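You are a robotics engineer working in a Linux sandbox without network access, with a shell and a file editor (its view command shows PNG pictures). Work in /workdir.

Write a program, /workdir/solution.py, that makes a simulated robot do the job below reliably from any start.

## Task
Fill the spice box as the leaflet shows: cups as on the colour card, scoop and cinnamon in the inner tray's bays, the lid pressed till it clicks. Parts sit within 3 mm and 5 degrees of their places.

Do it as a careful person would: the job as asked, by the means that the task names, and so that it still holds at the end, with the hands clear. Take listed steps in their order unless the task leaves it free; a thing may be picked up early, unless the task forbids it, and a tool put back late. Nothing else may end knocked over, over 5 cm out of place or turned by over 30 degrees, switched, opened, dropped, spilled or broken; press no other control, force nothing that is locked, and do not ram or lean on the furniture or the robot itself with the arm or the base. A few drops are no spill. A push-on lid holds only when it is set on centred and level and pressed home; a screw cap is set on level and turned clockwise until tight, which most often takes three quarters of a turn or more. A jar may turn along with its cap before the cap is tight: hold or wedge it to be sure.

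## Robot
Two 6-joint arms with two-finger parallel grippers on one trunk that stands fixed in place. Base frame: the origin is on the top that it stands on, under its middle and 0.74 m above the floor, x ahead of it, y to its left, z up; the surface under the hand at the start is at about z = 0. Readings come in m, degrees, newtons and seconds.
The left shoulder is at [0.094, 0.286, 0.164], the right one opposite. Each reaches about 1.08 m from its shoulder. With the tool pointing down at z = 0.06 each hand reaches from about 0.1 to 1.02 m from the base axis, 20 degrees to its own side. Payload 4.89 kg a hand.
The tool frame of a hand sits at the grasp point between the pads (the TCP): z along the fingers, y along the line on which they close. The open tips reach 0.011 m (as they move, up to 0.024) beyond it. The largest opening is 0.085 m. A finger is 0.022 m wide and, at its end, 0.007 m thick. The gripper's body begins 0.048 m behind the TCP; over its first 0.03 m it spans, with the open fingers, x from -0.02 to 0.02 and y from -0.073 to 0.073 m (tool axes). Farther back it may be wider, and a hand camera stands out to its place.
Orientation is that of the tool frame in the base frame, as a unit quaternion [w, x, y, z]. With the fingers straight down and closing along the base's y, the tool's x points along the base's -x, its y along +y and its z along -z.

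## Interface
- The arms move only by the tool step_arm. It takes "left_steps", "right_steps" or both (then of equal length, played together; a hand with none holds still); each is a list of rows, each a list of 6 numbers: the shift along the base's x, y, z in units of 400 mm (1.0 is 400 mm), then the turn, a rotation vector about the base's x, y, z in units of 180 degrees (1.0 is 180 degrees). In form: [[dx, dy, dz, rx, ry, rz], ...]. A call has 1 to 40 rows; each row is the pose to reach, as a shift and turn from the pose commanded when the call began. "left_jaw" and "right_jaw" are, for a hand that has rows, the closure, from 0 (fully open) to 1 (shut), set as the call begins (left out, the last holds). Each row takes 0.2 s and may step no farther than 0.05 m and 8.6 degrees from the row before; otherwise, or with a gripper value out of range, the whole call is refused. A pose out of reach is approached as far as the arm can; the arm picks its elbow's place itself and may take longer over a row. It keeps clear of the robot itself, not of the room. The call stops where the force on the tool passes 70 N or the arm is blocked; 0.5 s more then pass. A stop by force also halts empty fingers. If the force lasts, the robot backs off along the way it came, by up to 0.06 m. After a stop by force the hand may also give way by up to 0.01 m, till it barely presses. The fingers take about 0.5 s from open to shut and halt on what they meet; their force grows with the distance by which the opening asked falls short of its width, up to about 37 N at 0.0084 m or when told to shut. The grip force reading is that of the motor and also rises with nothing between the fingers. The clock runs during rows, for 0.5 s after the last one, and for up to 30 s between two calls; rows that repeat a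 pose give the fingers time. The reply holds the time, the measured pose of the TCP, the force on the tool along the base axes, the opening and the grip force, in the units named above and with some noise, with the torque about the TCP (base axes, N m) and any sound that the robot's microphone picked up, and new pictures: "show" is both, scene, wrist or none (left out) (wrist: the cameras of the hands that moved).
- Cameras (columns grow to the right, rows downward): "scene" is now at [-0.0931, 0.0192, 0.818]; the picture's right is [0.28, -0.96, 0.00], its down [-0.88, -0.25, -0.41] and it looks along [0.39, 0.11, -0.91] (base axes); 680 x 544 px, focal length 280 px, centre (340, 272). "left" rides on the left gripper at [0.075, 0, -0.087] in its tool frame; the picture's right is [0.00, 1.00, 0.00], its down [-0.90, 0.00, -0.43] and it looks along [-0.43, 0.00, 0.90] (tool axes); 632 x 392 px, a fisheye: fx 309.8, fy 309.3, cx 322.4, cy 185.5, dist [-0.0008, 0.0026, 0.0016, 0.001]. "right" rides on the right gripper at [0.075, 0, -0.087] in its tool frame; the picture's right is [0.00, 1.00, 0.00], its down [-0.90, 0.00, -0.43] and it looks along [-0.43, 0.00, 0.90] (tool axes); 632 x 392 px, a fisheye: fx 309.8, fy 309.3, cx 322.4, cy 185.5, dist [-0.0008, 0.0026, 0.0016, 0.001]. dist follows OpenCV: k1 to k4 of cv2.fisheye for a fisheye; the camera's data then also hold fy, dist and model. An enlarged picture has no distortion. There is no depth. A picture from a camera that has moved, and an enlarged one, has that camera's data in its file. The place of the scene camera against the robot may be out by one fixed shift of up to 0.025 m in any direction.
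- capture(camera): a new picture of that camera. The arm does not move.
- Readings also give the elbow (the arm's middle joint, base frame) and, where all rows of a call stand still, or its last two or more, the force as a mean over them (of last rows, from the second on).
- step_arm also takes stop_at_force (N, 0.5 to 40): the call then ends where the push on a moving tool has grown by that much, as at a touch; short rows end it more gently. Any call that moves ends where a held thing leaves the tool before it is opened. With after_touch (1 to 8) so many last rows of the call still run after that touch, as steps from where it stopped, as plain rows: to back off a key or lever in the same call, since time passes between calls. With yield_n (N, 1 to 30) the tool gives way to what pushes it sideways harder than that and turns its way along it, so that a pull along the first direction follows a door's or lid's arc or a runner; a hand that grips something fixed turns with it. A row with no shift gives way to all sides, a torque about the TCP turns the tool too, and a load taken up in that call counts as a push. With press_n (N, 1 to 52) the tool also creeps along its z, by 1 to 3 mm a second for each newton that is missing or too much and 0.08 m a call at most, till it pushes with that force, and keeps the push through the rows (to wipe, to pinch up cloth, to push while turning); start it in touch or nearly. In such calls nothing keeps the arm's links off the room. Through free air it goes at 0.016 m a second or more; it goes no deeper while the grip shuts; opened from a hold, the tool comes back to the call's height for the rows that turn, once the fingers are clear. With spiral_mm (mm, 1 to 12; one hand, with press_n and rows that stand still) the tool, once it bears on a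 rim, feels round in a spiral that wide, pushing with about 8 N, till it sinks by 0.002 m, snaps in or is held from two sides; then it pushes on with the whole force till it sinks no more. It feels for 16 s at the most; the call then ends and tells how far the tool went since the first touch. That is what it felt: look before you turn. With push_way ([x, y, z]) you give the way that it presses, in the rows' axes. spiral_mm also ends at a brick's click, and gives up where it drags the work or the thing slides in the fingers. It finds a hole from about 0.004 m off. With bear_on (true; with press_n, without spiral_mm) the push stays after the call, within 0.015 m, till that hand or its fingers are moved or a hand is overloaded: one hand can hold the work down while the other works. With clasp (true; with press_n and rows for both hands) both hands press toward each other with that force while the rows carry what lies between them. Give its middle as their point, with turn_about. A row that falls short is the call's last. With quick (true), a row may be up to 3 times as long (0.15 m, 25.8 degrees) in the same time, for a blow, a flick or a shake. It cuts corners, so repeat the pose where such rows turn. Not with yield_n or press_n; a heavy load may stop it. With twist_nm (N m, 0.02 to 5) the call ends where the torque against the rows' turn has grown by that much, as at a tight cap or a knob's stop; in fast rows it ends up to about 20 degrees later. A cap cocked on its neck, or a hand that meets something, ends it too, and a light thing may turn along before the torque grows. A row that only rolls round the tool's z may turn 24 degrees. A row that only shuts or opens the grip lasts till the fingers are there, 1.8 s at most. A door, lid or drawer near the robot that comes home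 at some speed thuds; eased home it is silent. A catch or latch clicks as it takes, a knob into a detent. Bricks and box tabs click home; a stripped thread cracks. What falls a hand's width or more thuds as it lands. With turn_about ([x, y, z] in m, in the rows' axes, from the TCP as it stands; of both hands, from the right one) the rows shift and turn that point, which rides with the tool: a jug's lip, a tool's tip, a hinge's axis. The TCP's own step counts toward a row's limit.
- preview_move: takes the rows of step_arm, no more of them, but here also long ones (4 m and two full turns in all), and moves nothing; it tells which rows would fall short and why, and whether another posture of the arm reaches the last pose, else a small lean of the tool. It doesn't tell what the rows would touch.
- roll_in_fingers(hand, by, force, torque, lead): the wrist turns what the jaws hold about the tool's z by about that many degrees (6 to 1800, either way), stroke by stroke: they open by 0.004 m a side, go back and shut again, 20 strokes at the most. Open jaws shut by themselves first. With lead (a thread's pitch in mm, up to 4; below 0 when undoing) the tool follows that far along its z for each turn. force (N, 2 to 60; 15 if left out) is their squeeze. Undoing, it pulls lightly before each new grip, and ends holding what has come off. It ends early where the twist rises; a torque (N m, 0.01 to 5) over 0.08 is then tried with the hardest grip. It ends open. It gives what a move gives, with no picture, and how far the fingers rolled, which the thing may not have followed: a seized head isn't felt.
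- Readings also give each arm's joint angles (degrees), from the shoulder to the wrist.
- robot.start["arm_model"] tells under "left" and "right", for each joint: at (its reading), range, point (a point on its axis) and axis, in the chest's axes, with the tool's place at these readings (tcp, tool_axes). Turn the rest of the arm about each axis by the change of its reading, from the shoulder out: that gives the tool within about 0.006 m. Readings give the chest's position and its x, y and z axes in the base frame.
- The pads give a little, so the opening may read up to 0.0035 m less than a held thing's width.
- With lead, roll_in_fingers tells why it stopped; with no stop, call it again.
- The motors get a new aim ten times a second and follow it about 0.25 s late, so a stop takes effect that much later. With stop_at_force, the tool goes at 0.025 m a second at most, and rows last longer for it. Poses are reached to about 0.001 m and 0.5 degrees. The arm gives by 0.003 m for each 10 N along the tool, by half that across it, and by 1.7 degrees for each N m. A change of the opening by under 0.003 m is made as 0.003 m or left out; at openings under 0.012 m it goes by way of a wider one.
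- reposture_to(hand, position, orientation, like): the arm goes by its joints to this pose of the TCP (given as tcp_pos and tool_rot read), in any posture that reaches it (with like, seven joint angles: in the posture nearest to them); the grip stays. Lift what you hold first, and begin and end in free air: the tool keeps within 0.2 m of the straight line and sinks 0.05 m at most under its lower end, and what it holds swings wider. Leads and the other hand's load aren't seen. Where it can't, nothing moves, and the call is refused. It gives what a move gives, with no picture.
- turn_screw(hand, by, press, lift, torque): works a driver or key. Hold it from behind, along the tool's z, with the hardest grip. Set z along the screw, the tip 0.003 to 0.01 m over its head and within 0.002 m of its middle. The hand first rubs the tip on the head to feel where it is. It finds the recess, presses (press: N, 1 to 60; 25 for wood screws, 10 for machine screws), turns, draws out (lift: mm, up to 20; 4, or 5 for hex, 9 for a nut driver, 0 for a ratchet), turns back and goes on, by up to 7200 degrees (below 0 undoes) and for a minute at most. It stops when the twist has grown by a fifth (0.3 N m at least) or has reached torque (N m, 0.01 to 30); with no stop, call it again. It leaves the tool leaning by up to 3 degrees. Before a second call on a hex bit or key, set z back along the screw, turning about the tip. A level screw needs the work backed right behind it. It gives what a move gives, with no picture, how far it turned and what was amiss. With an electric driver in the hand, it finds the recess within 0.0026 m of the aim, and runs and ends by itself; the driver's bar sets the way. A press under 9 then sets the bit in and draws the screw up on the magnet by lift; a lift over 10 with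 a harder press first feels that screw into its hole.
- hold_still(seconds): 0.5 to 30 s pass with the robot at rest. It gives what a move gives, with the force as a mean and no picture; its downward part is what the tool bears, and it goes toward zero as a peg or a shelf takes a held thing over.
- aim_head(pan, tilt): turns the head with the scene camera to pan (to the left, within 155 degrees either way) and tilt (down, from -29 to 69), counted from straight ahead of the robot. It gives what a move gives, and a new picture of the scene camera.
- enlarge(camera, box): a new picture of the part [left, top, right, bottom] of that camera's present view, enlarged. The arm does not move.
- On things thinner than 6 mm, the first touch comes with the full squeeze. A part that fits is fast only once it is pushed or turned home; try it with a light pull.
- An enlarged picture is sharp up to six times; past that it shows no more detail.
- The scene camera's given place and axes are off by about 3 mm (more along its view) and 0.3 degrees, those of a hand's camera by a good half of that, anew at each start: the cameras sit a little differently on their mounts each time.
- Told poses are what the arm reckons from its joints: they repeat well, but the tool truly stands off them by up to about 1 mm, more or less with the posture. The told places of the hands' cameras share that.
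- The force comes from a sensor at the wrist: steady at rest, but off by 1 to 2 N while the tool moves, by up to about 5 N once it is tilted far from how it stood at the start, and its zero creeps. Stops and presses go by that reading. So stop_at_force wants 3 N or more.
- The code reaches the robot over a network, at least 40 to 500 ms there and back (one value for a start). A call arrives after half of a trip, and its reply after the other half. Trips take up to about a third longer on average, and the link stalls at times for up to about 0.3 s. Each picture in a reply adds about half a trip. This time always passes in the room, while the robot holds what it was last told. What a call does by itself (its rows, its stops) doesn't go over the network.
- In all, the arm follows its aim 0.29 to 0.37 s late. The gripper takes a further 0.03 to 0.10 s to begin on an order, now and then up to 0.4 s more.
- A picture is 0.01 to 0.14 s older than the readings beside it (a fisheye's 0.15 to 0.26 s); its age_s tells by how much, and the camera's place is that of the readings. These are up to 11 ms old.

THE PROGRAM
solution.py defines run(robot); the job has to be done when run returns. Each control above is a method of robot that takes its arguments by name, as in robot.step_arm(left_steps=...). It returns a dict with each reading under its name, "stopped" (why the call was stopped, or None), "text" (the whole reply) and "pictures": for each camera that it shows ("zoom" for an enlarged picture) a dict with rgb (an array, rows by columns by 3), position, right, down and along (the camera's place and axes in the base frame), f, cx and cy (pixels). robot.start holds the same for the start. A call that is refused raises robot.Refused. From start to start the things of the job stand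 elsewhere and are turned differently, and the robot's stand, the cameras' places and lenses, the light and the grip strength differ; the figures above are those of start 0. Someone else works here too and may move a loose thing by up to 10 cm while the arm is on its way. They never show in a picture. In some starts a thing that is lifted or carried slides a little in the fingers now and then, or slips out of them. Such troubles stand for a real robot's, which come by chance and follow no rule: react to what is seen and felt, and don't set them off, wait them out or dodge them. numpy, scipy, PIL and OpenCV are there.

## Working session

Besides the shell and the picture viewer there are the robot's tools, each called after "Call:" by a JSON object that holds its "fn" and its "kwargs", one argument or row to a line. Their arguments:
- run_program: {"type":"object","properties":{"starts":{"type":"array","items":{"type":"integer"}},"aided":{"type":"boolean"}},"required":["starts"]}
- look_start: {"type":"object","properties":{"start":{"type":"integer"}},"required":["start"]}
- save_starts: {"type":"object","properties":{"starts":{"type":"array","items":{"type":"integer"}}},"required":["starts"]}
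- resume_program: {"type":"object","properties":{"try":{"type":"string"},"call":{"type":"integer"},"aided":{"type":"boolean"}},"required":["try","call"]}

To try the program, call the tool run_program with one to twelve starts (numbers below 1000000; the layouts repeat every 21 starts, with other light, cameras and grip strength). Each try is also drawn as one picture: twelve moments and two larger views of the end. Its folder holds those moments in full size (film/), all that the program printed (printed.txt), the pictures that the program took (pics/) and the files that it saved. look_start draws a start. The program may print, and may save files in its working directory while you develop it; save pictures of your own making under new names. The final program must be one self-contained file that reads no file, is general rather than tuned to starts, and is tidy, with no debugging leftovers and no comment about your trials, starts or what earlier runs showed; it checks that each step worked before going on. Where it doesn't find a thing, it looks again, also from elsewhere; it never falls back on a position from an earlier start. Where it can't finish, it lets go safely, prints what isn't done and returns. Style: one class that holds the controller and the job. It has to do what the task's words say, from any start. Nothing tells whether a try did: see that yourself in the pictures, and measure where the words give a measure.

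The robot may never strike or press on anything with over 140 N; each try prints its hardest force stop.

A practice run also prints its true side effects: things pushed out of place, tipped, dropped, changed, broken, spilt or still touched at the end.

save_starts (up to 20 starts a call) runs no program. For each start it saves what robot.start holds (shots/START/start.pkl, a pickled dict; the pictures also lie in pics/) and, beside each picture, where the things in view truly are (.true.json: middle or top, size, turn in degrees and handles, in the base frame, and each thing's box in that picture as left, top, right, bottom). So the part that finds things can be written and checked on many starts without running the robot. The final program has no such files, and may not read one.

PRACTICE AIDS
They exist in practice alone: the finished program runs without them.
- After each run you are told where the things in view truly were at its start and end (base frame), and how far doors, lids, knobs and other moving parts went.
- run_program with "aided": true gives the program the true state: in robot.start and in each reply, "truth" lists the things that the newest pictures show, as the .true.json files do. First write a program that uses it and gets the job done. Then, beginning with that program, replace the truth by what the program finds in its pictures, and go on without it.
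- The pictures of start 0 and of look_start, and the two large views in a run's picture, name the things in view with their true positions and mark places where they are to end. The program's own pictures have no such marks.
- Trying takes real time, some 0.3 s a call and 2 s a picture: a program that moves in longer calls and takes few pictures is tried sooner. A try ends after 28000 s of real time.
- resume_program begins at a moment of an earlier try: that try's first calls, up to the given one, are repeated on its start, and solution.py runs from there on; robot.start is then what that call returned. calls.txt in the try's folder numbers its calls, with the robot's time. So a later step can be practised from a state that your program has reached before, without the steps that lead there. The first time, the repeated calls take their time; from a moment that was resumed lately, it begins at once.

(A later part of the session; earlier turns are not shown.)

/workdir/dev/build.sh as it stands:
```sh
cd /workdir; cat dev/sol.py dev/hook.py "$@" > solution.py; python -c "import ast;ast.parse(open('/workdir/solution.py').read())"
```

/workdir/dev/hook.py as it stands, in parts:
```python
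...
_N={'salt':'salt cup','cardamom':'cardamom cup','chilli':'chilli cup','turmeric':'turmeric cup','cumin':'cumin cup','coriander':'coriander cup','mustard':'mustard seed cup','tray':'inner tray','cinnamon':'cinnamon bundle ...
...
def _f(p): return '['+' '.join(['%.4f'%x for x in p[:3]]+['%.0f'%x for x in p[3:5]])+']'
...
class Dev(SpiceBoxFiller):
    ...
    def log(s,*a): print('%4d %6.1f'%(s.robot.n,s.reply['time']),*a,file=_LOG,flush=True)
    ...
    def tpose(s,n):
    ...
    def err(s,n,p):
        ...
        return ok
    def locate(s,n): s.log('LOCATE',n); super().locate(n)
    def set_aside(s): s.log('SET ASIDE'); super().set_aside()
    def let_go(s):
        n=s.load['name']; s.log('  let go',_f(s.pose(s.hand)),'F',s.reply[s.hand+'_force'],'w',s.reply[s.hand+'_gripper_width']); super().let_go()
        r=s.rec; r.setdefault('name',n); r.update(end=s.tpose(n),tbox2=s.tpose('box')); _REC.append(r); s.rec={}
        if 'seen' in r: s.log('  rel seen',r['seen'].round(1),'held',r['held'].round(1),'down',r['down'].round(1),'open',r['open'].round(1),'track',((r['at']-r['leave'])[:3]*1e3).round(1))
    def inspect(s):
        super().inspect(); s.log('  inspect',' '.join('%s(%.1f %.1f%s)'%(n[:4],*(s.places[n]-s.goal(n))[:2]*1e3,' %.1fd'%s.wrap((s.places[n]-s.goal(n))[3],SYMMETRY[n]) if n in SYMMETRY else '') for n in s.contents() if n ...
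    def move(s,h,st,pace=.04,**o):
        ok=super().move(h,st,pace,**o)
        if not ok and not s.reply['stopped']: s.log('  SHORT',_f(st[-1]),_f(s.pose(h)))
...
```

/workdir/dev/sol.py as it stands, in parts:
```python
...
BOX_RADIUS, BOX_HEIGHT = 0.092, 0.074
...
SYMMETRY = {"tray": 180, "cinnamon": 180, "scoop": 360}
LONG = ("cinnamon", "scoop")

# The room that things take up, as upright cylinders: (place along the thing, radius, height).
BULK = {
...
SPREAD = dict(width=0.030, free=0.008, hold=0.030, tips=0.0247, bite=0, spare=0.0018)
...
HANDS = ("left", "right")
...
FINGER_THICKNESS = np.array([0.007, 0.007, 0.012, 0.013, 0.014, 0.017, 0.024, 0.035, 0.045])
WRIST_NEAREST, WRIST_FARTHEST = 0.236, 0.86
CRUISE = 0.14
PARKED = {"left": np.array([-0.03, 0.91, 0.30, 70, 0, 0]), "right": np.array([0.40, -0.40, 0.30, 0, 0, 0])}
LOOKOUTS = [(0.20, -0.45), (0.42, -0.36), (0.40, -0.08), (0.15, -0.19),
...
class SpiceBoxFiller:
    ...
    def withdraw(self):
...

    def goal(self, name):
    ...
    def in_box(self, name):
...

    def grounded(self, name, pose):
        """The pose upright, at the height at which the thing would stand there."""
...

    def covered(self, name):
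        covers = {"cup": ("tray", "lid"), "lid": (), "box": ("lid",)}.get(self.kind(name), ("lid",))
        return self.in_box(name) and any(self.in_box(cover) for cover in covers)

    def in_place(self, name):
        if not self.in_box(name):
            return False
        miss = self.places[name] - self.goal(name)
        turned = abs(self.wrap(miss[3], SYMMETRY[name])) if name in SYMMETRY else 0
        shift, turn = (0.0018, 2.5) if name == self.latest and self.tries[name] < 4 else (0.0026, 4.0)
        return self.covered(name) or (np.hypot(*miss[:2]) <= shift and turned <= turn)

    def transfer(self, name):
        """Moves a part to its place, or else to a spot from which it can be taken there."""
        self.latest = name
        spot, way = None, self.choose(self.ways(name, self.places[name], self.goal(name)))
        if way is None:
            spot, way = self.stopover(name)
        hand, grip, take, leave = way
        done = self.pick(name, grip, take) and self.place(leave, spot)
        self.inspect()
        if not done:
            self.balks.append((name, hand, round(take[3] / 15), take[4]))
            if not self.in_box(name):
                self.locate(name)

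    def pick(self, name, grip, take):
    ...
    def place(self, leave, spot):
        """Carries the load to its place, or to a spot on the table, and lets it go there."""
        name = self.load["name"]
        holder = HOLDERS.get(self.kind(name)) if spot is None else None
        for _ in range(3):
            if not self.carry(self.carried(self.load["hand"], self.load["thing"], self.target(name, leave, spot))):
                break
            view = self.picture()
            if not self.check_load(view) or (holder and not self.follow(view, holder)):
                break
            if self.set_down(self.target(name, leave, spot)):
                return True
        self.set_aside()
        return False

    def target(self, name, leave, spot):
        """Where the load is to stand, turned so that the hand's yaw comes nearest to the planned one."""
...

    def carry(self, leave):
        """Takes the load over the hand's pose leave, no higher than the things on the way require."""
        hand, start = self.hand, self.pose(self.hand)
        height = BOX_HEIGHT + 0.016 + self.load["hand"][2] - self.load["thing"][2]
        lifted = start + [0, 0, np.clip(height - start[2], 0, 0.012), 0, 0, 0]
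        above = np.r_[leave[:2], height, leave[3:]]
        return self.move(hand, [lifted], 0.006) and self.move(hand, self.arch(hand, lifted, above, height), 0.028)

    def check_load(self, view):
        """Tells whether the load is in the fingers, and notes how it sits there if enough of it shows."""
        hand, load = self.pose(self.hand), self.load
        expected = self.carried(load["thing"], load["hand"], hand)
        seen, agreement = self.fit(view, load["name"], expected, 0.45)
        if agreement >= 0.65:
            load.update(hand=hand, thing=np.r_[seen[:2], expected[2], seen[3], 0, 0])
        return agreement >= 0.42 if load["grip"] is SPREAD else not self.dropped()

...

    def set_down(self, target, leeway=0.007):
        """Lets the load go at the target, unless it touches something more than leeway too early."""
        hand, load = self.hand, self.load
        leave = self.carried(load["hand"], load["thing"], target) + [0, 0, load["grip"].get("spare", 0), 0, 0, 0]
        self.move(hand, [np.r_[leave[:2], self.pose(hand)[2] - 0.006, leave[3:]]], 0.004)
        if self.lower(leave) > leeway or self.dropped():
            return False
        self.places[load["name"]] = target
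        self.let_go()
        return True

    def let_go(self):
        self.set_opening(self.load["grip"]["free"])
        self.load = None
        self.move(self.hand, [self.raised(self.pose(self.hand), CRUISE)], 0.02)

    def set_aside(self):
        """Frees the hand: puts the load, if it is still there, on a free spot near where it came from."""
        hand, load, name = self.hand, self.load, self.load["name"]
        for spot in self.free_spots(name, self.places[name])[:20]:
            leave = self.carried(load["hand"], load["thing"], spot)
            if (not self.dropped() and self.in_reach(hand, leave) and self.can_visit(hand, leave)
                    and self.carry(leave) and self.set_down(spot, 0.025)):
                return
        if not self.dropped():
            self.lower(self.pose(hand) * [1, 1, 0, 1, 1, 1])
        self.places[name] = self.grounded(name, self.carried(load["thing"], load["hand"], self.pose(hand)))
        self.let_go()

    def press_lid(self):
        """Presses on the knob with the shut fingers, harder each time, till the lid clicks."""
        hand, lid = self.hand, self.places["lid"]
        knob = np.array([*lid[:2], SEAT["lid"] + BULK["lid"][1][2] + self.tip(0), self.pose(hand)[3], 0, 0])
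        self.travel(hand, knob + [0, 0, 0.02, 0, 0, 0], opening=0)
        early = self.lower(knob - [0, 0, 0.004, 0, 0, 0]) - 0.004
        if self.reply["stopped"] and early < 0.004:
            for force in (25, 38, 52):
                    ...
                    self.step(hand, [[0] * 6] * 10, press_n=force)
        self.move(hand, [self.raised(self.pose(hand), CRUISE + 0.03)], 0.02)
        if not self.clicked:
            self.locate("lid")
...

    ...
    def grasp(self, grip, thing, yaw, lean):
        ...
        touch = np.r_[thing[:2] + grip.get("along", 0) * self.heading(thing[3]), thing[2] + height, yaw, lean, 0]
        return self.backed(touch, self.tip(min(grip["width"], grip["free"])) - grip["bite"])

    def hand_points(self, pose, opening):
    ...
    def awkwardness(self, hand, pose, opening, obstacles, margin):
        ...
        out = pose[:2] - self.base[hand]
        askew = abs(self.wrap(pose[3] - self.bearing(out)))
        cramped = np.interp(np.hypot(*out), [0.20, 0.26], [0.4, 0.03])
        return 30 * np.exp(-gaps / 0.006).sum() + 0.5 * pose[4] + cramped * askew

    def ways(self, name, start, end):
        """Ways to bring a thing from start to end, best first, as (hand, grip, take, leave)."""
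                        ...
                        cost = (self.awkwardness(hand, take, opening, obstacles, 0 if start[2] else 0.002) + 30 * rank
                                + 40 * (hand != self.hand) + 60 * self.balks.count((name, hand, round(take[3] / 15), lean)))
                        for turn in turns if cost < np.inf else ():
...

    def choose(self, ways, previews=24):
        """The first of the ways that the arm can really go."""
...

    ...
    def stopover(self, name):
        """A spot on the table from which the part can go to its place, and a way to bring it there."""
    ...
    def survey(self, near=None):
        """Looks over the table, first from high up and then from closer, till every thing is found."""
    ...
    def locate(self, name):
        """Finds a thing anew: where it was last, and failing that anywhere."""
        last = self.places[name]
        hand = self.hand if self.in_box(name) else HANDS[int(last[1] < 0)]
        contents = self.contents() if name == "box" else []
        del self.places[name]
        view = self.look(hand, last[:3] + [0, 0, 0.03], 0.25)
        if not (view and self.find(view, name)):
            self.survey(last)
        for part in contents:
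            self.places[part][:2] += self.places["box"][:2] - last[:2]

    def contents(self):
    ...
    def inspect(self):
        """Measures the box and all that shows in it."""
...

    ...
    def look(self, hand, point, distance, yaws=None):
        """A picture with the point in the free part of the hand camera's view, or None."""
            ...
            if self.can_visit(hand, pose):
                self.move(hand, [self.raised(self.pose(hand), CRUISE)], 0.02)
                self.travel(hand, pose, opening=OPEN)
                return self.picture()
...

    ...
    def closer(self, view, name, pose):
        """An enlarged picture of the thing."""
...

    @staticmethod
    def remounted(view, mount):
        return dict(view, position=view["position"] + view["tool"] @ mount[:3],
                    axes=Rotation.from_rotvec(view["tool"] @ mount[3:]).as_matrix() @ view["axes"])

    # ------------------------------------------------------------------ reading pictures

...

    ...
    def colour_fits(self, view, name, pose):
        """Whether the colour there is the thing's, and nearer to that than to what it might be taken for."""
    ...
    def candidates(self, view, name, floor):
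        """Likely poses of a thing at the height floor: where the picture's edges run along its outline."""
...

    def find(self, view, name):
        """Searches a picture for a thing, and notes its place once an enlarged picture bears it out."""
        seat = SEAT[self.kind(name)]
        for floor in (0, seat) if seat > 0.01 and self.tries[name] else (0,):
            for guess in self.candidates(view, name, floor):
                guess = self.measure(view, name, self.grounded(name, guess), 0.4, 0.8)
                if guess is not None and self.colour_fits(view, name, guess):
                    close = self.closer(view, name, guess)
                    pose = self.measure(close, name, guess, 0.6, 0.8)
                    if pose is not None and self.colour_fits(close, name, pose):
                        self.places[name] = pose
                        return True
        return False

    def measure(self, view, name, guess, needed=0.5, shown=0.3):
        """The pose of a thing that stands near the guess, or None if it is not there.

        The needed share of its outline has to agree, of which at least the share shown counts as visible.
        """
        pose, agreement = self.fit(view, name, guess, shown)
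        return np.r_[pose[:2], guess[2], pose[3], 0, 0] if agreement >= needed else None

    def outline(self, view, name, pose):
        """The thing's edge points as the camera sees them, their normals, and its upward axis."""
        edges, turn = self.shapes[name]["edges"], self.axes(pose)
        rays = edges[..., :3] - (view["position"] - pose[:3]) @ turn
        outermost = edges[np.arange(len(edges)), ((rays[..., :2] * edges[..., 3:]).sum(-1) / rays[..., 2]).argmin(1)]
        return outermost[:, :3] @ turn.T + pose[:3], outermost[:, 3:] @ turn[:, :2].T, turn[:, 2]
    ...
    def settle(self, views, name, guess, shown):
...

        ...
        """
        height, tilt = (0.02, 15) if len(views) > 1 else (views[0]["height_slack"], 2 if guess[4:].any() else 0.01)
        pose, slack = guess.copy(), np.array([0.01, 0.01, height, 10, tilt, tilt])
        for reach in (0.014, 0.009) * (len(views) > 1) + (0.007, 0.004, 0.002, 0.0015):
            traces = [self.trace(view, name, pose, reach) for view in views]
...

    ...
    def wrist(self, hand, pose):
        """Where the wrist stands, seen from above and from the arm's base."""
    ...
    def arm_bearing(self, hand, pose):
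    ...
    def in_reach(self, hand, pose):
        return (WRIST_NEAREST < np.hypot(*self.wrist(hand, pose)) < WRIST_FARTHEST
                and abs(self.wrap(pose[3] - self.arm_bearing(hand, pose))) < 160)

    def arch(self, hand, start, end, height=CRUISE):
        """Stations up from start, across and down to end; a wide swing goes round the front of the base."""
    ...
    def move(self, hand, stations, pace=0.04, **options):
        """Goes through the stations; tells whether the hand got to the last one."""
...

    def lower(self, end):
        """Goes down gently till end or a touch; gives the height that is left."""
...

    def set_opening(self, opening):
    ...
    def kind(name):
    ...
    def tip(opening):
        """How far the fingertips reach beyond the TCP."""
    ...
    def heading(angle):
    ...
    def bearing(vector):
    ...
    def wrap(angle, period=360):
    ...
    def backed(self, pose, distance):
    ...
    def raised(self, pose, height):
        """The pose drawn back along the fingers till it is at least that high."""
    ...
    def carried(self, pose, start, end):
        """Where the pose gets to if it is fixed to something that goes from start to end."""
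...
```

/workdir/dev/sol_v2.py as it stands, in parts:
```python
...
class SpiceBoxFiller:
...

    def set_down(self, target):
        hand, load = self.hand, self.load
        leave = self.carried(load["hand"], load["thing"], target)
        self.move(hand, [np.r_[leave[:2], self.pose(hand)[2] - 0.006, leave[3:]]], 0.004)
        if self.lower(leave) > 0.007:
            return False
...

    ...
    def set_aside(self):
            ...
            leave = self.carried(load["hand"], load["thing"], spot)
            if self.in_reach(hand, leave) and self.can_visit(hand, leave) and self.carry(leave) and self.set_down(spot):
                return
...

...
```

```bash
cd /workdir; python - <<'E'
s=open('dev/sol.py').read()
def rep(a,b,n=1):
    global s
    assert s.count(a)==n,(a,s.count(a)); s=s.replace(a,b)
rep('''LONG = ("cinnamon", "scoop")
''','''LONG = ("cinnamon", "scoop")
COVERS = ("tray", "lid")
''')
rep('''WRIST_NEAREST, WRIST_FARTHEST = 0.236, 0.86
''','''WRIST_NEAREST, WRIST_FARTHEST = 0.236, 0.86
MAST, MAST_ROOM = np.array([-0.13, 0]), 0.15
''')
rep('''    def covered(self, name):
        covers = {"cup": ("tray", "lid"), "lid": (), "box": ("lid",)}.get(self.kind(name), ("lid",))
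''','''    def askew(self, name):
        """Whether the thing is tilted or lies on something that is not its seat."""
        off = self.places[name] - self.grounded(name, self.places[name])
        return abs(off[2]) > 0.004 or self.tilt(off) > 4

    def covered(self, name):
        covers = {"cup": COVERS, "lid": ()}.get(self.kind(name), ("lid",))
''')
rep('''        if not self.in_box(name):
            return False
        miss =''','''        if not self.in_box(name) or self.askew(name):
            return False
        miss =''')
rep('''        spot, way = None, self.choose(self.ways(name, self.places[name], self.goal(name)))
        if way is None:
            spot, way = self.stopover(name)
        hand, grip, take, leave = way
        done = self.pick(name, grip, take) and self.place(leave, spot)
        self.inspect()
        if not done:
            self.balks.append((name, hand, round(take[3] / 15), take[4]))
            if not self.in_box(name):
                self.locate(name)
''','''        way = None if self.askew(name) else self.choose(self.ways(name, self.places[name], self.goal(name)))
        spot, (hand, grip, take, leave) = (None, way) if way else self.stopover(name)
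        if not (self.pick(name, grip, take) and self.place(leave, spot)):
            self.balks.append(self.attempt(name, hand, take))
            if name in COVERS or not self.in_box(name):
                self.locate(name)
        if not (name in COVERS and self.askew(name)):
            self.inspect()
''')
rep('''            if self.set_down(self.target(name, leave, spot)):
''','''            if self.set_down(self.target(name, leave, spot)):
''')
rep('''        height = BOX_HEIGHT + 0.016 + self.load["hand"][2] - self.load["thing"][2]
''','''        overhang = self.load["hand"][2] - self.load["thing"][2] + 0.1 * np.radians(self.tilt(self.load["thing"]))
        height = BOX_HEIGHT + 0.016 + overhang
''')
rep('''        """Takes the load over the hand's pose leave, no higher than the things on the way require."""''','''        """Takes the load over the hand's pose leave, just high enough to clear the box."""''')
rep('''        """Tells whether the load is in the fingers, and notes how it sits there if enough of it shows."""''',
'''        """Tells whether the load is in the fingers, and notes how it sits there if enough of it shows.

        Spread fingers centre a cup, which counts as much as the picture does.
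        """''')
rep('''            load.update(hand=hand, thing=np.r_[seen[:2], expected[2], seen[3], 0, 0])
''','''            middle = (seen[:2] + hand[:2]) / 2 if load["grip"] is SPREAD else seen[:2]
            load.update(hand=hand, thing=np.r_[middle, expected[2], seen[3], expected[4:]])
''')
rep('''    def set_down(self, target, leeway=0.007):
        """Lets the load go at the target, unless it touches something more than leeway too early."""
        hand, load = self.hand, self.load
''','''    def set_down(self, target):
        """Lets the load go at the target, unless it touches something too early."""
        hand, load = self.hand, self.load
        leeway = 0.007 if target[2] else 0.025
''')
rep("self.set_down(spot, 0.025)","self.set_down(spot)")
rep('''        self.move(self.hand, [self.raised(self.pose(self.hand), CRUISE)], 0.02)
''','''        self.rise(self.hand)
''')
rep('''        self.move(hand, [self.raised(self.pose(hand), CRUISE + 0.03)], 0.02)
''','''        self.rise(hand, CRUISE + 0.03)
''')
rep('''                self.move(hand, [self.raised(self.pose(hand), CRUISE)], 0.02)
''','''                self.rise(hand)
''')
rep('''        return self.backed(touch, self.tip(min(grip["width"], grip["free"])) - grip["bite"])
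''','''        pose = self.backed(touch, self.tip(min(grip["width"], grip["free"])) - grip["bite"])
        return self.carried(pose, np.r_[thing[:4], 0, 0], thing) if self.tilt(thing) else pose
''')
rep("+ 0.5 * pose[4] + cramped","+ 0.5 * self.tilt(pose) + cramped")
rep('''        askew = abs(self.wrap(pose[3] - self.bearing(out)))''','''        twist = abs(self.wrap(pose[3] - self.bearing(out)))''')
rep("cramped * askew","cramped * twist")
rep("60 * self.balks.count((name, hand, round(take[3] / 15), lean)))","60 * self.balks.count(self.attempt(name, hand, take)))")
rep('''    def choose(self, ways, previews=24):''','''    @staticmethod
    def attempt(name, hand, take):
        """What tells one way of taking a thing from another."""
        return name, hand, round(take[3] / 15), round(take[4] / 5)

    def choose(self, ways, previews=24):''')
rep('''        hand = self.hand if self.in_box(name) else HANDS[int(last[1] < 0)]
        contents = self.contents() if name == "box" else []
        del self.places[name]
        view = self.look(hand, last[:3] + [0, 0, 0.03], 0.25)
        if not (view and self.find(view, name)):
            self.survey(last)
''','''        contents = self.contents() if name == "box" else []
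        del self.places[name]
        if name in (*COVERS, *LONG):
            self.find_fallen(name, last)
        elif view := self.look(self.hand, last[:3] + [0, 0, 0.03], 0.25):
            self.find(view, name)
        self.survey(last)
''')
old=s[s.index("    def find(self, view, name):"):s.index("    def measure(self")]
rep(old,'''    def find(self, view, name):
        """Searches a picture for a thing, and notes its place once an enlarged picture bears it out."""
        for guess in self.candidates(view, name, 0):
            guess = self.measure(view, name, self.grounded(name, guess), 0.4, 0.8)
            if guess is not None and self.colour_fits(view, name, guess):
                close = self.closer(view, name, guess)
                pose = self.measure(close, name, guess, 0.6, 0.8)
                if pose is not None and self.colour_fits(close, name, pose):
                    self.places[name] = pose
                    return

    def find_fallen(self, name, near):
        """Searches pictures from several sides for a thing that may lie at any height or tilt, and notes its place."""
        points = [near[:2], *(near[:2] + 0.09 * self.heading(np.array([0, 120, 240])))]
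        views = [view for point in points if (view := self.look(self.hand, np.r_[point, 0.04], 0.27))]
        tilts = [(0, 0), *(22 * self.heading(np.arange(0, 360, 180 if name in LONG else 45)))]
        for view in views if len(views) > 1 else ():
            fits = [self.settle(views, name, np.r_[guess[:4], tilt], 0.6) for floor in np.arange(0.002, 0.08, 0.014)
                    for guess in self.candidates(view, name, floor)[:3] for tilt in tilts]
            for pose, agreement in sorted(fits, key=lambda result: -result[1]):
                if agreement >= 0.5 and self.colour_fits(view, name, pose):
                    self.places[name] = pose
                    if not self.askew(name):
                        self.places[name] = self.grounded(name, pose)
                    return

''')
rep("return np.r_[pose[:2], guess[2], pose[3], 0, 0] if agreement >= needed else None","return np.r_[pose[:2], guess[2], pose[3], guess[4:]] if agreement >= needed else None")
rep('''        height, tilt = (0.02, 15) if len(views) > 1 else (views[0]["height_slack"], 2 if guess[4:].any() else 0.01)
        pose, slack = guess.copy(), np.array([0.01, 0.01, height, 10, tilt, tilt])
''','''        height, tilt = (0.02, 15) if len(views) > 1 else (views[0]["height_slack"], 0.01 + 0.1 * self.tilt(guess))
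        pose, slack = guess.copy(), np.array([0.01, 0.01, height, 10, tilt, 0.01 if name in LONG else tilt])
''')
rep('''                and abs(self.wrap(pose[3] - self.arm_bearing(hand, pose))) < 160)
''','''                and abs(self.wrap(pose[3] - self.arm_bearing(hand, pose))) < 160
                and np.hypot(*(self.wrist(hand, self.raised(pose, CRUISE)) + self.base[hand] - MAST)) > MAST_ROOM)
''')
rep('''    def lower(self, end):''','''    def rise(self, hand, height=CRUISE):
        """Draws the hand back along its fingers; where the robot's own body halts that, it steps ahead."""
        self.move(hand, [self.raised(self.pose(hand), height)], 0.02)
        if 0.12 < self.pose(hand)[2] < CRUISE - 0.002:
            self.move(hand, [self.pose(hand) + [0.05, 0, 0.02, 0, 0, 0]], 0.02)

    def lower(self, end):''')
rep('''    @staticmethod
    def axes(pose):''','''    @staticmethod
    def tilt(pose):
        return np.hypot(*pose[4:])

    @staticmethod
    def axes(pose):''')
open('dev/sol.py','w').write(s)

h=open('dev/hook.py').read()
h=h.replace("    def locate(s,n): s.log('LOCATE',n); super().locate(n)","""    def locate(s,n):
        s.log('LOCATE',n); super().locate(n); t=s.true.get(_N[n]); p=s.places[n]; s.log('  LOCATED',n,_f(p),'roll %.0f'%p[5],'askew' if s.askew(n) else '','true',t and (t['centre'],t['yaw'],t['tilt']))
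    def settle(s,V,n,g,sh):
        r=super().settle(V,n,g,sh)
        if len(V)>1: s.multi.append(r)
        return r
    def find_fallen(s,n,near):
        s.multi=[]; super().find_fallen(n,near); m=sorted(s.multi,key=lambda r:-r[1])
        o=[r for r in m if np.linalg.norm((r[0]-m[0][0])[:3])>.008]
        s.log('  fallen',n,'views #%d'%(len(s.data)-1),len(m),*['q %.2f %s'%(r[1],_f(r[0])) for r in m[:1]+o[:1]],'found' if n in s.places else 'NOT FOUND')""")
open('dev/hook.py','w').write(h)
E
cat > dev/drill.py <<'E'

# ---- dev: drop drill without cups: things are let fall on purpose near or on other things, then found and put on the table
_Dev=Dev
class Dev(_Dev):
    def run(s):
        rng=np.random.default_rng(int(abs(s.robot.start['left_tcp_pos'][0]*1e4+s.robot.start['right_tcp_pos'][1]*1e7))); res=[]
        s.survey()
        for n in ('lid','cinnamon','tray','scoop','lid','cinnamon','tray','scoop'):
            try:
                way=s.choose(s.ways(n,s.places[n],s.goal(n))) or s.stopover(n)[1]; hand,grip,take,leave=way
                if not s.pick(n,grip,take): s.locate(n); continue
                on=rng.choice(['lid','tray']) if n in LONG else 'box' if rng.random()<.7 else 'tray' if n=='lid' else 'lid'
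                d=rng.uniform(.02,.11) if n in LONG else rng.uniform(.06,.17) if on=='box' else rng.uniform(.11,.17)
                a=s.bearing((s.places[n]-s.places[on])[:2])+rng.uniform(-20,20)
                at=np.r_[s.places[on][:2]+d*s.heading(a),0,s.places[n][3:]]; s.carry(s.carried(s.load['hand'],s.load['thing'],at))
                s.set_opening(grip['free']); s.set_opening(grip['hold']); s.reply=s.robot.hold_still(seconds=1); s.load['thing']=s.load['thing']+[*(rng.normal(0,.03,2)),0,0,0,0]; s.set_aside(); s.locate(n)
                t=s.true[_N[n]]; r='%s/%s T%d z%d'%(n[:4],on,t['tilt'],t['centre'][2]*1e3); s.log('INJECT',r); k=0
                while (s.askew(n) or s.in_box(n)) and k<3:
                    k+=1; spot,(hand,grip,take,leave)=s.stopover(n)
                    if not (s.pick(n,grip,take) and s.place(leave,spot)): s.balks.append(s.attempt(n,hand,take)); s.locate(n)
                s.look(s.hand,s.places[n][:3],.3); t=s.tpose(n); res.append(r+' k%d %s'%(k,'ok' if t[4]%118<3 and abs(t[2])<.007 and np.hypot(*(t-s.places[n])[:2])<.007 else 'BAD'+s.err(n,s.places[n])))
                s.locate('box')
                if on!='box': s.locate(on)
            except RuntimeError as e:
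                t=s.true[_N[n]]; res.append('%s T%d z%d FAIL %s'%(n[:4],t['tilt'],t['centre'][2]*1e3,e)); break
        print('; '.join(res)); s.withdraw()
    def score(s): return ''
E
sh dev/build.sh dev/drill.py
```

```text
(no output)
```

Call:
{"fn": "run_program", "kwargs": {
  "starts": [0,2,3,4,6,12],
  "aided": true
}}

```text
start 0: the program ran to its end; ended at 1112 s after 719 calls; force stops 0; side effects: none; picture: runs/025_start0/film.png
truly, at the start (base frame, m): spice box middle [0.273, 0.119, 0.037], turned -95.0 degrees; salt cup middle [0.455, 0.379, 0.019], turned 13.0 degrees; turmeric cup middle [0.439, 0.511, 0.019], turned 155.0 degrees; chilli cup middle [0.466, 0.179, 0.019], turned -10.0 degrees; cardamom cup middle [0.294, 0.419, 0.019], turned -36.0 degrees; mustard seed cup middle [0.466, 0.278, 0.019], turned 59.0 degrees; coriander cup middle [0.251, 0.31, 0.019], turned -68.0 degrees; cumin cup middle [0.111, 0.28, 0.019], turned 176.0 degrees; inner tray middle [0.175, -0.142, 0.014], turned 11.0 degrees; spice scoop middle [0.479, -0.249, 0.007], turned 157.0 degrees; cinnamon bundle middle [0.424, -0.153, 0.009], turned -165.0 degrees; spice box lid middle [0.473, 0.01, 0.02], turned -90.0 degrees; colour card middle [0.682, -0.035, 0.124], turned -90.0 degrees; spice box leaflet middle [0.662, 0.347, 0.133], turned -89.0 degrees
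truly, at the end (base frame, m): spice box middle [0.273, 0.119, 0.037], turned -95.0 degrees; salt cup middle [0.455, 0.379, 0.019], turned 13.0 degrees; turmeric cup middle [0.439, 0.511, 0.019], turned 155.0 degrees; chilli cup middle [0.466, 0.179, 0.019], turned -10.0 degrees; cardamom cup middle [0.294, 0.419, 0.019], turned -36.0 degrees; mustard seed cup middle [0.466, 0.278, 0.019], turned 59.0 degrees; coriander cup middle [0.251, 0.31, 0.019], turned -68.0 degrees; cumin cup middle [0.111, 0.28, 0.019], turned 176.0 degrees; inner tray middle [0.221, -0.079, 0.014], turned 99.0 degrees; spice scoop middle [0.324, -0.074, 0.007], turned 101.0 degrees; cinnamon bundle middle [0.412, -0.131, 0.007], turned 8.0 degrees; spice box lid middle [0.301, -0.28, 0.02], turned -78.0 degrees
lid/tray T24 z58 k1 ok; cinn/lid T0 z25 k1 ok; tray/box T0 z88 k1 ok; scoo/lid T0 z23 k2 ok; lid/tray T6 z30 k1 ok; cinn/lid T118 z7 k0 ok; tray/lid T7 z24 k1 ok; scoo/tray T0 z7 k0 ok
END  {}

start 2: the program ran to its end; ended at 126 s after 94 calls; force stops 0; side effects: none; picture: runs/025_start2/film.png
truly, at the start (base frame, m): spice box middle [0.206, 0.13, 0.037], turned 168.0 degrees; salt cup middle [0.39, 0.125, 0.019], turned -56.0 degrees; turmeric cup middle [0.292, 0.566, 0.019], turned -151.0 degrees; chilli cup middle [0.439, 0.248, 0.019], turned 149.0 degrees; cardamom cup middle [0.388, 0.457, 0.019], turned 83.0 degrees; mustard seed cup middle [0.31, 0.362, 0.019], turned 167.0 degrees; coriander cup middle [0.21, 0.349, 0.019], turned -106.0 degrees; cumin cup middle [0.216, 0.464, 0.019], turned 110.0 degrees; inner tray middle [0.176, -0.117, 0.014], turned 85.0 degrees; spice scoop middle [0.238, -0.351, 0.007], turned -44.0 degrees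; cinnamon bundle middle [0.398, -0.24, 0.009], turned -16.0 degrees; spice box lid middle [0.456, -0.043, 0.02], turned -92.0 degrees; colour card middle [0.682, -0.085, 0.124], turned -90.0 degrees; spice box leaflet middle [0.64, 0.294, 0.133], turned -87.0 degrees
truly, at the end (base frame, m): spice box middle [0.206, 0.13, 0.037], turned 168.0 degrees; salt cup middle [0.391, 0.129, 0.019], turned -58.0 degrees; chilli cup middle [0.439, 0.248, 0.019], turned 149.0 degrees; cardamom cup middle [0.388, 0.457, 0.019], turned 83.0 degrees; mustard seed cup middle [0.31, 0.362, 0.019], turned 167.0 degrees; coriander cup middle [0.21, 0.349, 0.019], turned -106.0 degrees; cumin cup middle [0.216, 0.464, 0.019], turned 110.0 degrees; inner tray middle [0.176, -0.117, 0.014], turned 85.0 degrees; spice scoop middle [0.238, -0.351, 0.007], turned -44.0 degrees; cinnamon bundle middle [0.398, -0.24, 0.009], turned -16.0 degrees; spice box lid middle [0.316, 0.029, 0.059], turned -95.0 degrees
lid T25 z59 FAIL no hand can get at the lid
END  {}

start 3: the program ran to its end; ended at 1147 s after 742 calls; force stops 0; side effects: none; picture: runs/025_start3/film.png
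truly, at the start (base frame, m): spice box middle [0.286, 0.109, 0.037], turned -88.0 degrees; salt cup middle [0.372, 0.453, 0.019], turned 177.0 degrees; turmeric cup middle [0.218, 0.413, 0.019], turned 118.0 degrees; chilli cup middle [0.478, 0.461, 0.019], turned 154.0 degrees; cardamom cup middle [0.475, 0.188, 0.019], turned 65.0 degrees; mustard seed cup middle [0.442, 0.327, 0.019], turned -73.0 degrees; coriander cup middle [0.242, 0.309, 0.019], turned 54.0 degrees; cumin cup middle [0.126, 0.27, 0.019], turned -46.0 degrees; inner tray middle [0.167, -0.106, 0.014], turned -85.0 degrees; spice scoop middle [0.093, -0.267, 0.007], turned 4.0 degrees; cinnamon bundle middle [0.374, -0.291, 0.009], turned -83.0 degrees; spice box lid middle [0.455, -0.119, 0.02], turned -91.0 degrees; colour card middle [0.682, -0.085, 0.124], turned -90.0 degrees; spice box leaflet middle [0.649, 0.342, 0.133], turned -92.0 degrees
truly, at the end (base frame, m): spice box middle [0.287, 0.109, 0.037], turned -89.0 degrees; salt cup middle [0.372, 0.453, 0.019], turned 177.0 degrees; turmeric cup middle [0.218, 0.413, 0.019], turned 118.0 degrees; chilli cup middle [0.478, 0.461, 0.019], turned 154.0 degrees; cardamom cup middle [0.475, 0.188, 0.019], turned 65.0 degrees; mustard seed cup middle [0.442, 0.327, 0.019], turned -73.0 degrees; coriander cup middle [0.243, 0.31, 0.019], turned 54.0 degrees; cumin cup middle [0.126, 0.27, 0.019], turned -46.0 degrees; inner tray middle [0.174, -0.107, 0.014], turned -41.0 degrees; spice scoop middle [0.279, -0.11, 0.007], turned 105.0 degrees; cinnamon bundle middle [0.38, -0.041, 0.007], turned -69.0 degrees; spice box lid middle [0.322, -0.34, 0.02], turned -12.0 degrees
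lid/box T28 z62 k1 ok; cinn/tray T29 z16 k1 ok; tray/lid T0 z52 k1 ok; scoo/tray T0 z15 k1 ok; lid/tray T24 z65 k1 ok; cinn/tray T119 z14 k1 ok; tray/box T0 z14 k0 ok; scoo/tray T0 z7 k0 ok
END  {}

start 4: the program ran to its end; ended at 1137 s after 696 calls; force stops 0; side effects: none; picture: runs/025_start4/film.png
truly, at the start (base frame, m): spice box middle [0.298, 0.1, 0.037], turned -90.0 degrees; salt cup middle [0.294, 0.276, 0.019], turned 70.0 degrees; turmeric cup middle [0.257, 0.591, 0.019], turned -16.0 degrees; chilli cup middle [0.421, 0.422, 0.019], turned -140.0 degrees; cardamom cup middle [0.445, 0.283, 0.019], turned -105.0 degrees; mustard seed cup middle [0.31, 0.434, 0.019], turned -102.0 degrees; coriander cup middle [0.196, 0.332, 0.019], turned 116.0 degrees; cumin cup middle [0.143, 0.199, 0.019], turned 125.0 degrees; inner tray middle [0.206, -0.146, 0.014], turned 175.0 degrees; spice scoop middle [0.251, -0.312, 0.007], turned 100.0 degrees; cinnamon bundle middle [0.515, -0.26, 0.009], turned -24.0 degrees; spice box lid middle [0.447, -0.089, 0.02], turned -94.0 degrees; colour card middle [0.682, -0.085, 0.124], turned -90.0 degrees; spice box leaflet middle [0.644, 0.299, 0.133], turned -85.0 degrees
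truly, at the end (base frame, m): spice box middle [0.298, 0.1, 0.037], turned -90.0 degrees; salt cup middle [0.294, 0.276, 0.019], turned 70.0 degrees; turmeric cup middle [0.257, 0.591, 0.019], turned -16.0 degrees; chilli cup middle [0.421, 0.422, 0.019], turned -140.0 degrees; cardamom cup middle [0.445, 0.283, 0.019], turned -105.0 degrees; mustard seed cup middle [0.31, 0.434, 0.019], turned -102.0 degrees; coriander cup middle [0.196, 0.332, 0.019], turned 116.0 degrees; cumin cup middle [0.143, 0.199, 0.019], turned 125.0 degrees; inner tray middle [0.24, -0.098, 0.014], turned -95.0 degrees; spice scoop middle [0.223, -0.262, 0.007], turned -103.0 degrees; cinnamon bundle middle [0.358, -0.198, 0.007], turned 59.0 degrees; spice box lid middle [0.328, -0.367, 0.02], turned -117.0 degrees
lid/box T25 z59 k2 BADerr(0.4 1.3 1.0 TILT 4); cinn/tray T118 z15 k1 ok; tray/box T0 z88 k1 ok; scoo/tray T179 z7 k0 BADerr(-0.6 -2.4 1.0 -0.3deg TILT 179); cinn/tray T109 z14 k1 ok; tray/box T0 z88 k1 ok; scoo T179 z7 FAIL the scoop cannot be found
END  {}

start 6: the program ran to its end; ended at 1112 s after 639 calls; force stops 1, the hardest at 82 N; side effects: none; picture: runs/025_start6/film.png
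truly, at the start (base frame, m): spice box middle [0.273, -0.001, 0.037], turned -93.0 degrees; salt cup middle [0.453, 0.292, 0.019], turned 112.0 degrees; turmeric cup middle [0.361, 0.268, 0.019], turned -160.0 degrees; chilli cup middle [0.244, 0.205, 0.019], turned -100.0 degrees; cardamom cup middle [0.484, 0.372, 0.019], turned -1.0 degrees; mustard seed cup middle [0.399, 0.411, 0.019], turned 0.0 degrees; coriander cup middle [0.265, 0.305, 0.019], turned -87.0 degrees; cumin cup middle [0.451, 0.143, 0.019], turned 43.0 degrees; inner tray middle [0.206, -0.224, 0.014], turned 89.0 degrees; spice scoop middle [0.235, -0.348, 0.007], turned 3.0 degrees; cinnamon bundle middle [0.481, -0.385, 0.009], turned 13.0 degrees; spice box lid middle [0.473, -0.14, 0.02], turned -90.0 degrees; spice box leaflet middle [0.655, 0.204, 0.133], turned -88.0 degrees; colour card middle [0.682, -0.185, 0.124], turned -90.0 degrees
truly, at the end (base frame, m): spice box middle [0.273, 0.0, 0.037], turned -93.0 degrees; salt cup middle [0.453, 0.292, 0.019], turned 112.0 degrees; turmeric cup middle [0.361, 0.268, 0.019], turned -160.0 degrees; chilli cup middle [0.244, 0.205, 0.019], turned -100.0 degrees; cardamom cup middle [0.484, 0.372, 0.019], turned -1.0 degrees; mustard seed cup middle [0.399, 0.411, 0.019], turned 0.0 degrees; coriander cup middle [0.265, 0.305, 0.019], turned -87.0 degrees; cumin cup middle [0.451, 0.143, 0.019], turned 43.0 degrees; inner tray middle [0.121, -0.139, 0.014], turned 129.0 degrees; spice scoop middle [0.281, -0.161, 0.007], turned 50.0 degrees; cinnamon bundle middle [0.253, -0.26, 0.009], turned 32.0 degrees; spice box lid middle [0.1, 0.16, 0.02], turned -96.0 degrees; colour card middle [0.682, -0.185, 0.124], turned -90.0 degrees
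lid/tray T25 z59 k1 ok; tray/box T0 z14 k0 ok; scoo/lid T0 z7 k0 ok; lid/tray T8 z90 k1 ok; cinn/tray T0 z9 k0 ok; tray/lid T25 z64 k1 ok; scoo/tray T7 z16 k1 ok
END  {}

start 12: the program ran to its end; ended at 683 s after 552 calls; force stops 0; side effects: none; picture: runs/025_start12/film.png
truly, at the start (base frame, m): spice box middle [0.292, 0.077, 0.037], turned -88.0 degrees; salt cup middle [0.484, 0.256, 0.019], turned 39.0 degrees; turmeric cup middle [0.377, 0.347, 0.019], turned 79.0 degrees; chilli cup middle [0.391, 0.229, 0.019], turned -100.0 degrees; cardamom cup middle [0.478, 0.486, 0.019], turned 0.0 degrees; mustard seed cup middle [0.236, 0.551, 0.019], turned 13.0 degrees; coriander cup middle [0.287, 0.412, 0.019], turned 110.0 degrees; cumin cup middle [0.077, 0.14, 0.019], turned 8.0 degrees; inner tray middle [0.161, -0.127, 0.014], turned -2.0 degrees; spice scoop middle [0.306, -0.224, 0.007], turned -137.0 degrees; cinnamon bundle middle [0.21, -0.279, 0.009], turned -41.0 degrees; spice box lid middle [0.473, -0.04, 0.02], turned -90.0 degrees; colour card middle [0.682, -0.085, 0.124], turned -90.0 degrees; spice box leaflet middle [0.662, 0.311, 0.133], turned -88.0 degrees
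truly, at the end (base frame, m): spice box middle [0.292, 0.078, 0.037], turned -88.0 degrees; salt cup middle [0.484, 0.256, 0.019], turned 39.0 degrees; turmeric cup middle [0.377, 0.347, 0.019], turned 79.0 degrees; chilli cup middle [0.391, 0.229, 0.019], turned -100.0 degrees; cardamom cup middle [0.478, 0.486, 0.019], turned 0.0 degrees; mustard seed cup middle [0.236, 0.551, 0.019], turned 13.0 degrees; coriander cup middle [0.287, 0.412, 0.019], turned 110.0 degrees; cumin cup middle [0.077, 0.14, 0.019], turned 8.0 degrees; inner tray middle [0.161, -0.13, 0.014], turned -36.0 degrees; spice scoop middle [0.186, -0.116, 0.014], turned -111.0 degrees; cinnamon bundle middle [0.342, -0.132, 0.007], turned 77.0 degrees; spice box lid middle [0.369, -0.327, 0.02], turned -82.0 degrees
lid/box T27 z62 k1 ok; cinn/tray T116 z13 k1 ok; tray/box T0 z14 k0 ok; scoo T91 z14 FAIL the scoop cannot be found
END  {}
```

```bash
cd /workdir; grep -v "fit #" runs/025_start2/log.txt | tail -22 | cut -c1-210 | awk '/preview/{c++; if(c%4!=1) next} {print}'; echo ------; grep -B14 -A8 "STOP" runs/025_start6/log.txt | grep -B14 -A8 -E "70 N|passed|force limit|over" | cut -c1-210 | head -40; grep -h STOP runs/025_start6/log.txt | cut -c1-200
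```

```text
  50   57.1   preview left hand would fall short: row 6, 7 (row 6: joint 6 at its end (1 is at the shoulder); short by 0.006 m and 115.0 degrees; anothe
  60   68.3 calib left [ 2.6  1.  -0.7] [-0.03  0.08 -0.01] err(0.9 -1.5 0.0)
  62   68.3 PICK lid left w 0.028 [0.4597 -0.0411 0.0447 -60 0]
  70   79.1   picked True w 0.0277 dz -0.1
  75   88.2 SET ASIDE
  75   88.2   let go [0.3203 0.0470 0.1345 -60 -0] F [0.7, -0.2, 0.0] w 0.0185
  77   91.1 LOCATE lid
  93  102.5   fallen lid views #32 126 q 0.70 [0.3106 0.0334 0.0428 0 20] q 0.37 [0.1840 -0.1291 -0.0001 -1 -11] found
  93  102.5   LOCATED lid [0.3106 0.0334 0.0428 0 20] roll 17 askew true ([0.316, 0.029, 0.059], -95.0, 25)
  93  102.5 INJECT lid/box T25 z59
------
 156  225.4   preview left hand would fall short: row 2, 3 (row 2: the arm would meet the other arm; short by 0.046 m and 2.0 degrees; no clear posture 
 161  231.7   preview left hand would fall short: row 1, 2 (row 1: the arm would meet the other arm; short by 0.006 m and 2.0 degrees; no clear posture 
 166  237.4   preview left hand would fall short: row 1, 2, 3 (row 1: the arm would meet the other arm; short by 0.004 m and 1.0 degrees; no clear postu
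 167  237.4   preview left hand would fall short: row 1, 2, 3 (row 1: the arm would meet the other arm; short by 0.013 m and 1.0 degrees; no clear postu
 168  237.4   preview left hand would fall short: row 2, 3 (row 2: the arm would meet the other arm; short by 0.035 m and 13.0 degrees; no clear posture
 169  237.4   preview left hand would fall short: row 2, 3 (row 2: the arm would meet the other arm; short by 0.084 m and 18.0 degrees; no clear posture
 174  245.1   preview left hand would fall short: row 1, 2, 3 (row 1: the arm would meet the other arm; short by 0.031 m and 0.0 degrees; another postur
 178  250.3   fallen tray views #40 54 q 0.85 [0.2042 -0.2247 0.0015 89 0] q 0.32 [0.2043 -0.2256 0.0110 90 -1] found
 178  250.3   LOCATED tray [0.2042 -0.2247 0.0000 89 0] roll 0  true ([0.205, -0.224, 0.014], 89.0, 0)
 180  250.3 PICK cinnamon left w 0.072 [0.4822 -0.3821 0.0243 103 15]
 181  272.4   SHORT [0.4801 -0.3730 0.0593 103 15] [0.4165 -0.3393 0.1534 83 16]
 181  272.4   picked False w 0.0852 dz 129.1
 181  272.4 LOCATE cinnamon
 182  272.4   preview left hand would fall short: row 3, 4, 5, 6, 7, 8 (row 3: the arm would meet the other arm; short by 0.001 m and 7.0 degrees; no cl
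 184  272.4   STOP stopped in row 8 (right hand): the force on the tool passed its limit at 82 [0.4659, -0.2922, 0.1894] [-1.2, -0.1, -0.9] 0.0852
 186  277.3   fallen cinnamon views #41 0 NOT FOUND
 187  286.3   SHORT [-0.0300 0.9100 0.3000 70 0] [-0.0366 0.9067 0.2946 71 -5]
 192  290.2   fit #43 find cinnamon [0.4827 -0.3850 0.0001 13 -0] q 0.75 d(0.4 -0.1 0.1 -0.2 -0.0 -0.0) err(1.7 0.0 0.1 0.5deg)
 192  290.2   LOCATED cinnamon [0.4827 -0.3850 0.0000 13 0] roll 0  true ([0.481, -0.385, 0.009], 13.0, 0)
 198  297.6   preview right hand would fall short: row 6, 7 (row 6: joint 6 at its end (1 is at the shoulder); short by 0.004 m and 72.0 degrees; anothe
 208  313.8 calib right [ 2.4  0.3 -2.2] [-0.01  0.08 -0.  ] err(-0.7 -0.0 0.0)
 209  313.8   preview right hand would fall short: row 4, 5 (row 4: the arm would meet the robot's body; short by 0.008 m and 0.0 degrees; no clear post
 210  313.8   preview right hand would fall short: row 4, 5 (row 4: the arm would meet the robot's body; short by 0.008 m and 0.0 degrees; no clear post
 144  208.2   STOP stopped in row 5 (left hand): the force on the tool changed by as much as w [0.3221, 0.5406, 0.0474] [-1.1, -0.8, 1.5] 0.0281
 184  272.4   STOP stopped in row 8 (right hand): the force on the tool passed its limit at 82 [0.4659, -0.2922, 0.1894] [-1.2, -0.1, -0.9] 0.0852
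 363  600.5   STOP stopped in row 5 (left hand): the force on the tool changed by as much as w [0.1001, 0.1604, 0.0458] [0.0, -0.2, 0.2] 0.0276
 511  892.4   STOP stopped in row 5 (right hand): the force on the tool changed by as much as  [0.1268, -0.1368, 0.0382] [-0.6, -2.0, -1.1] 0.0204
 597 1049.7   STOP stopped in row 4 (left hand): the force on the tool changed by as much as w [0.2831, -0.1578, 0.0344] [-1.3, -0.7, 2.1] 0.012
```

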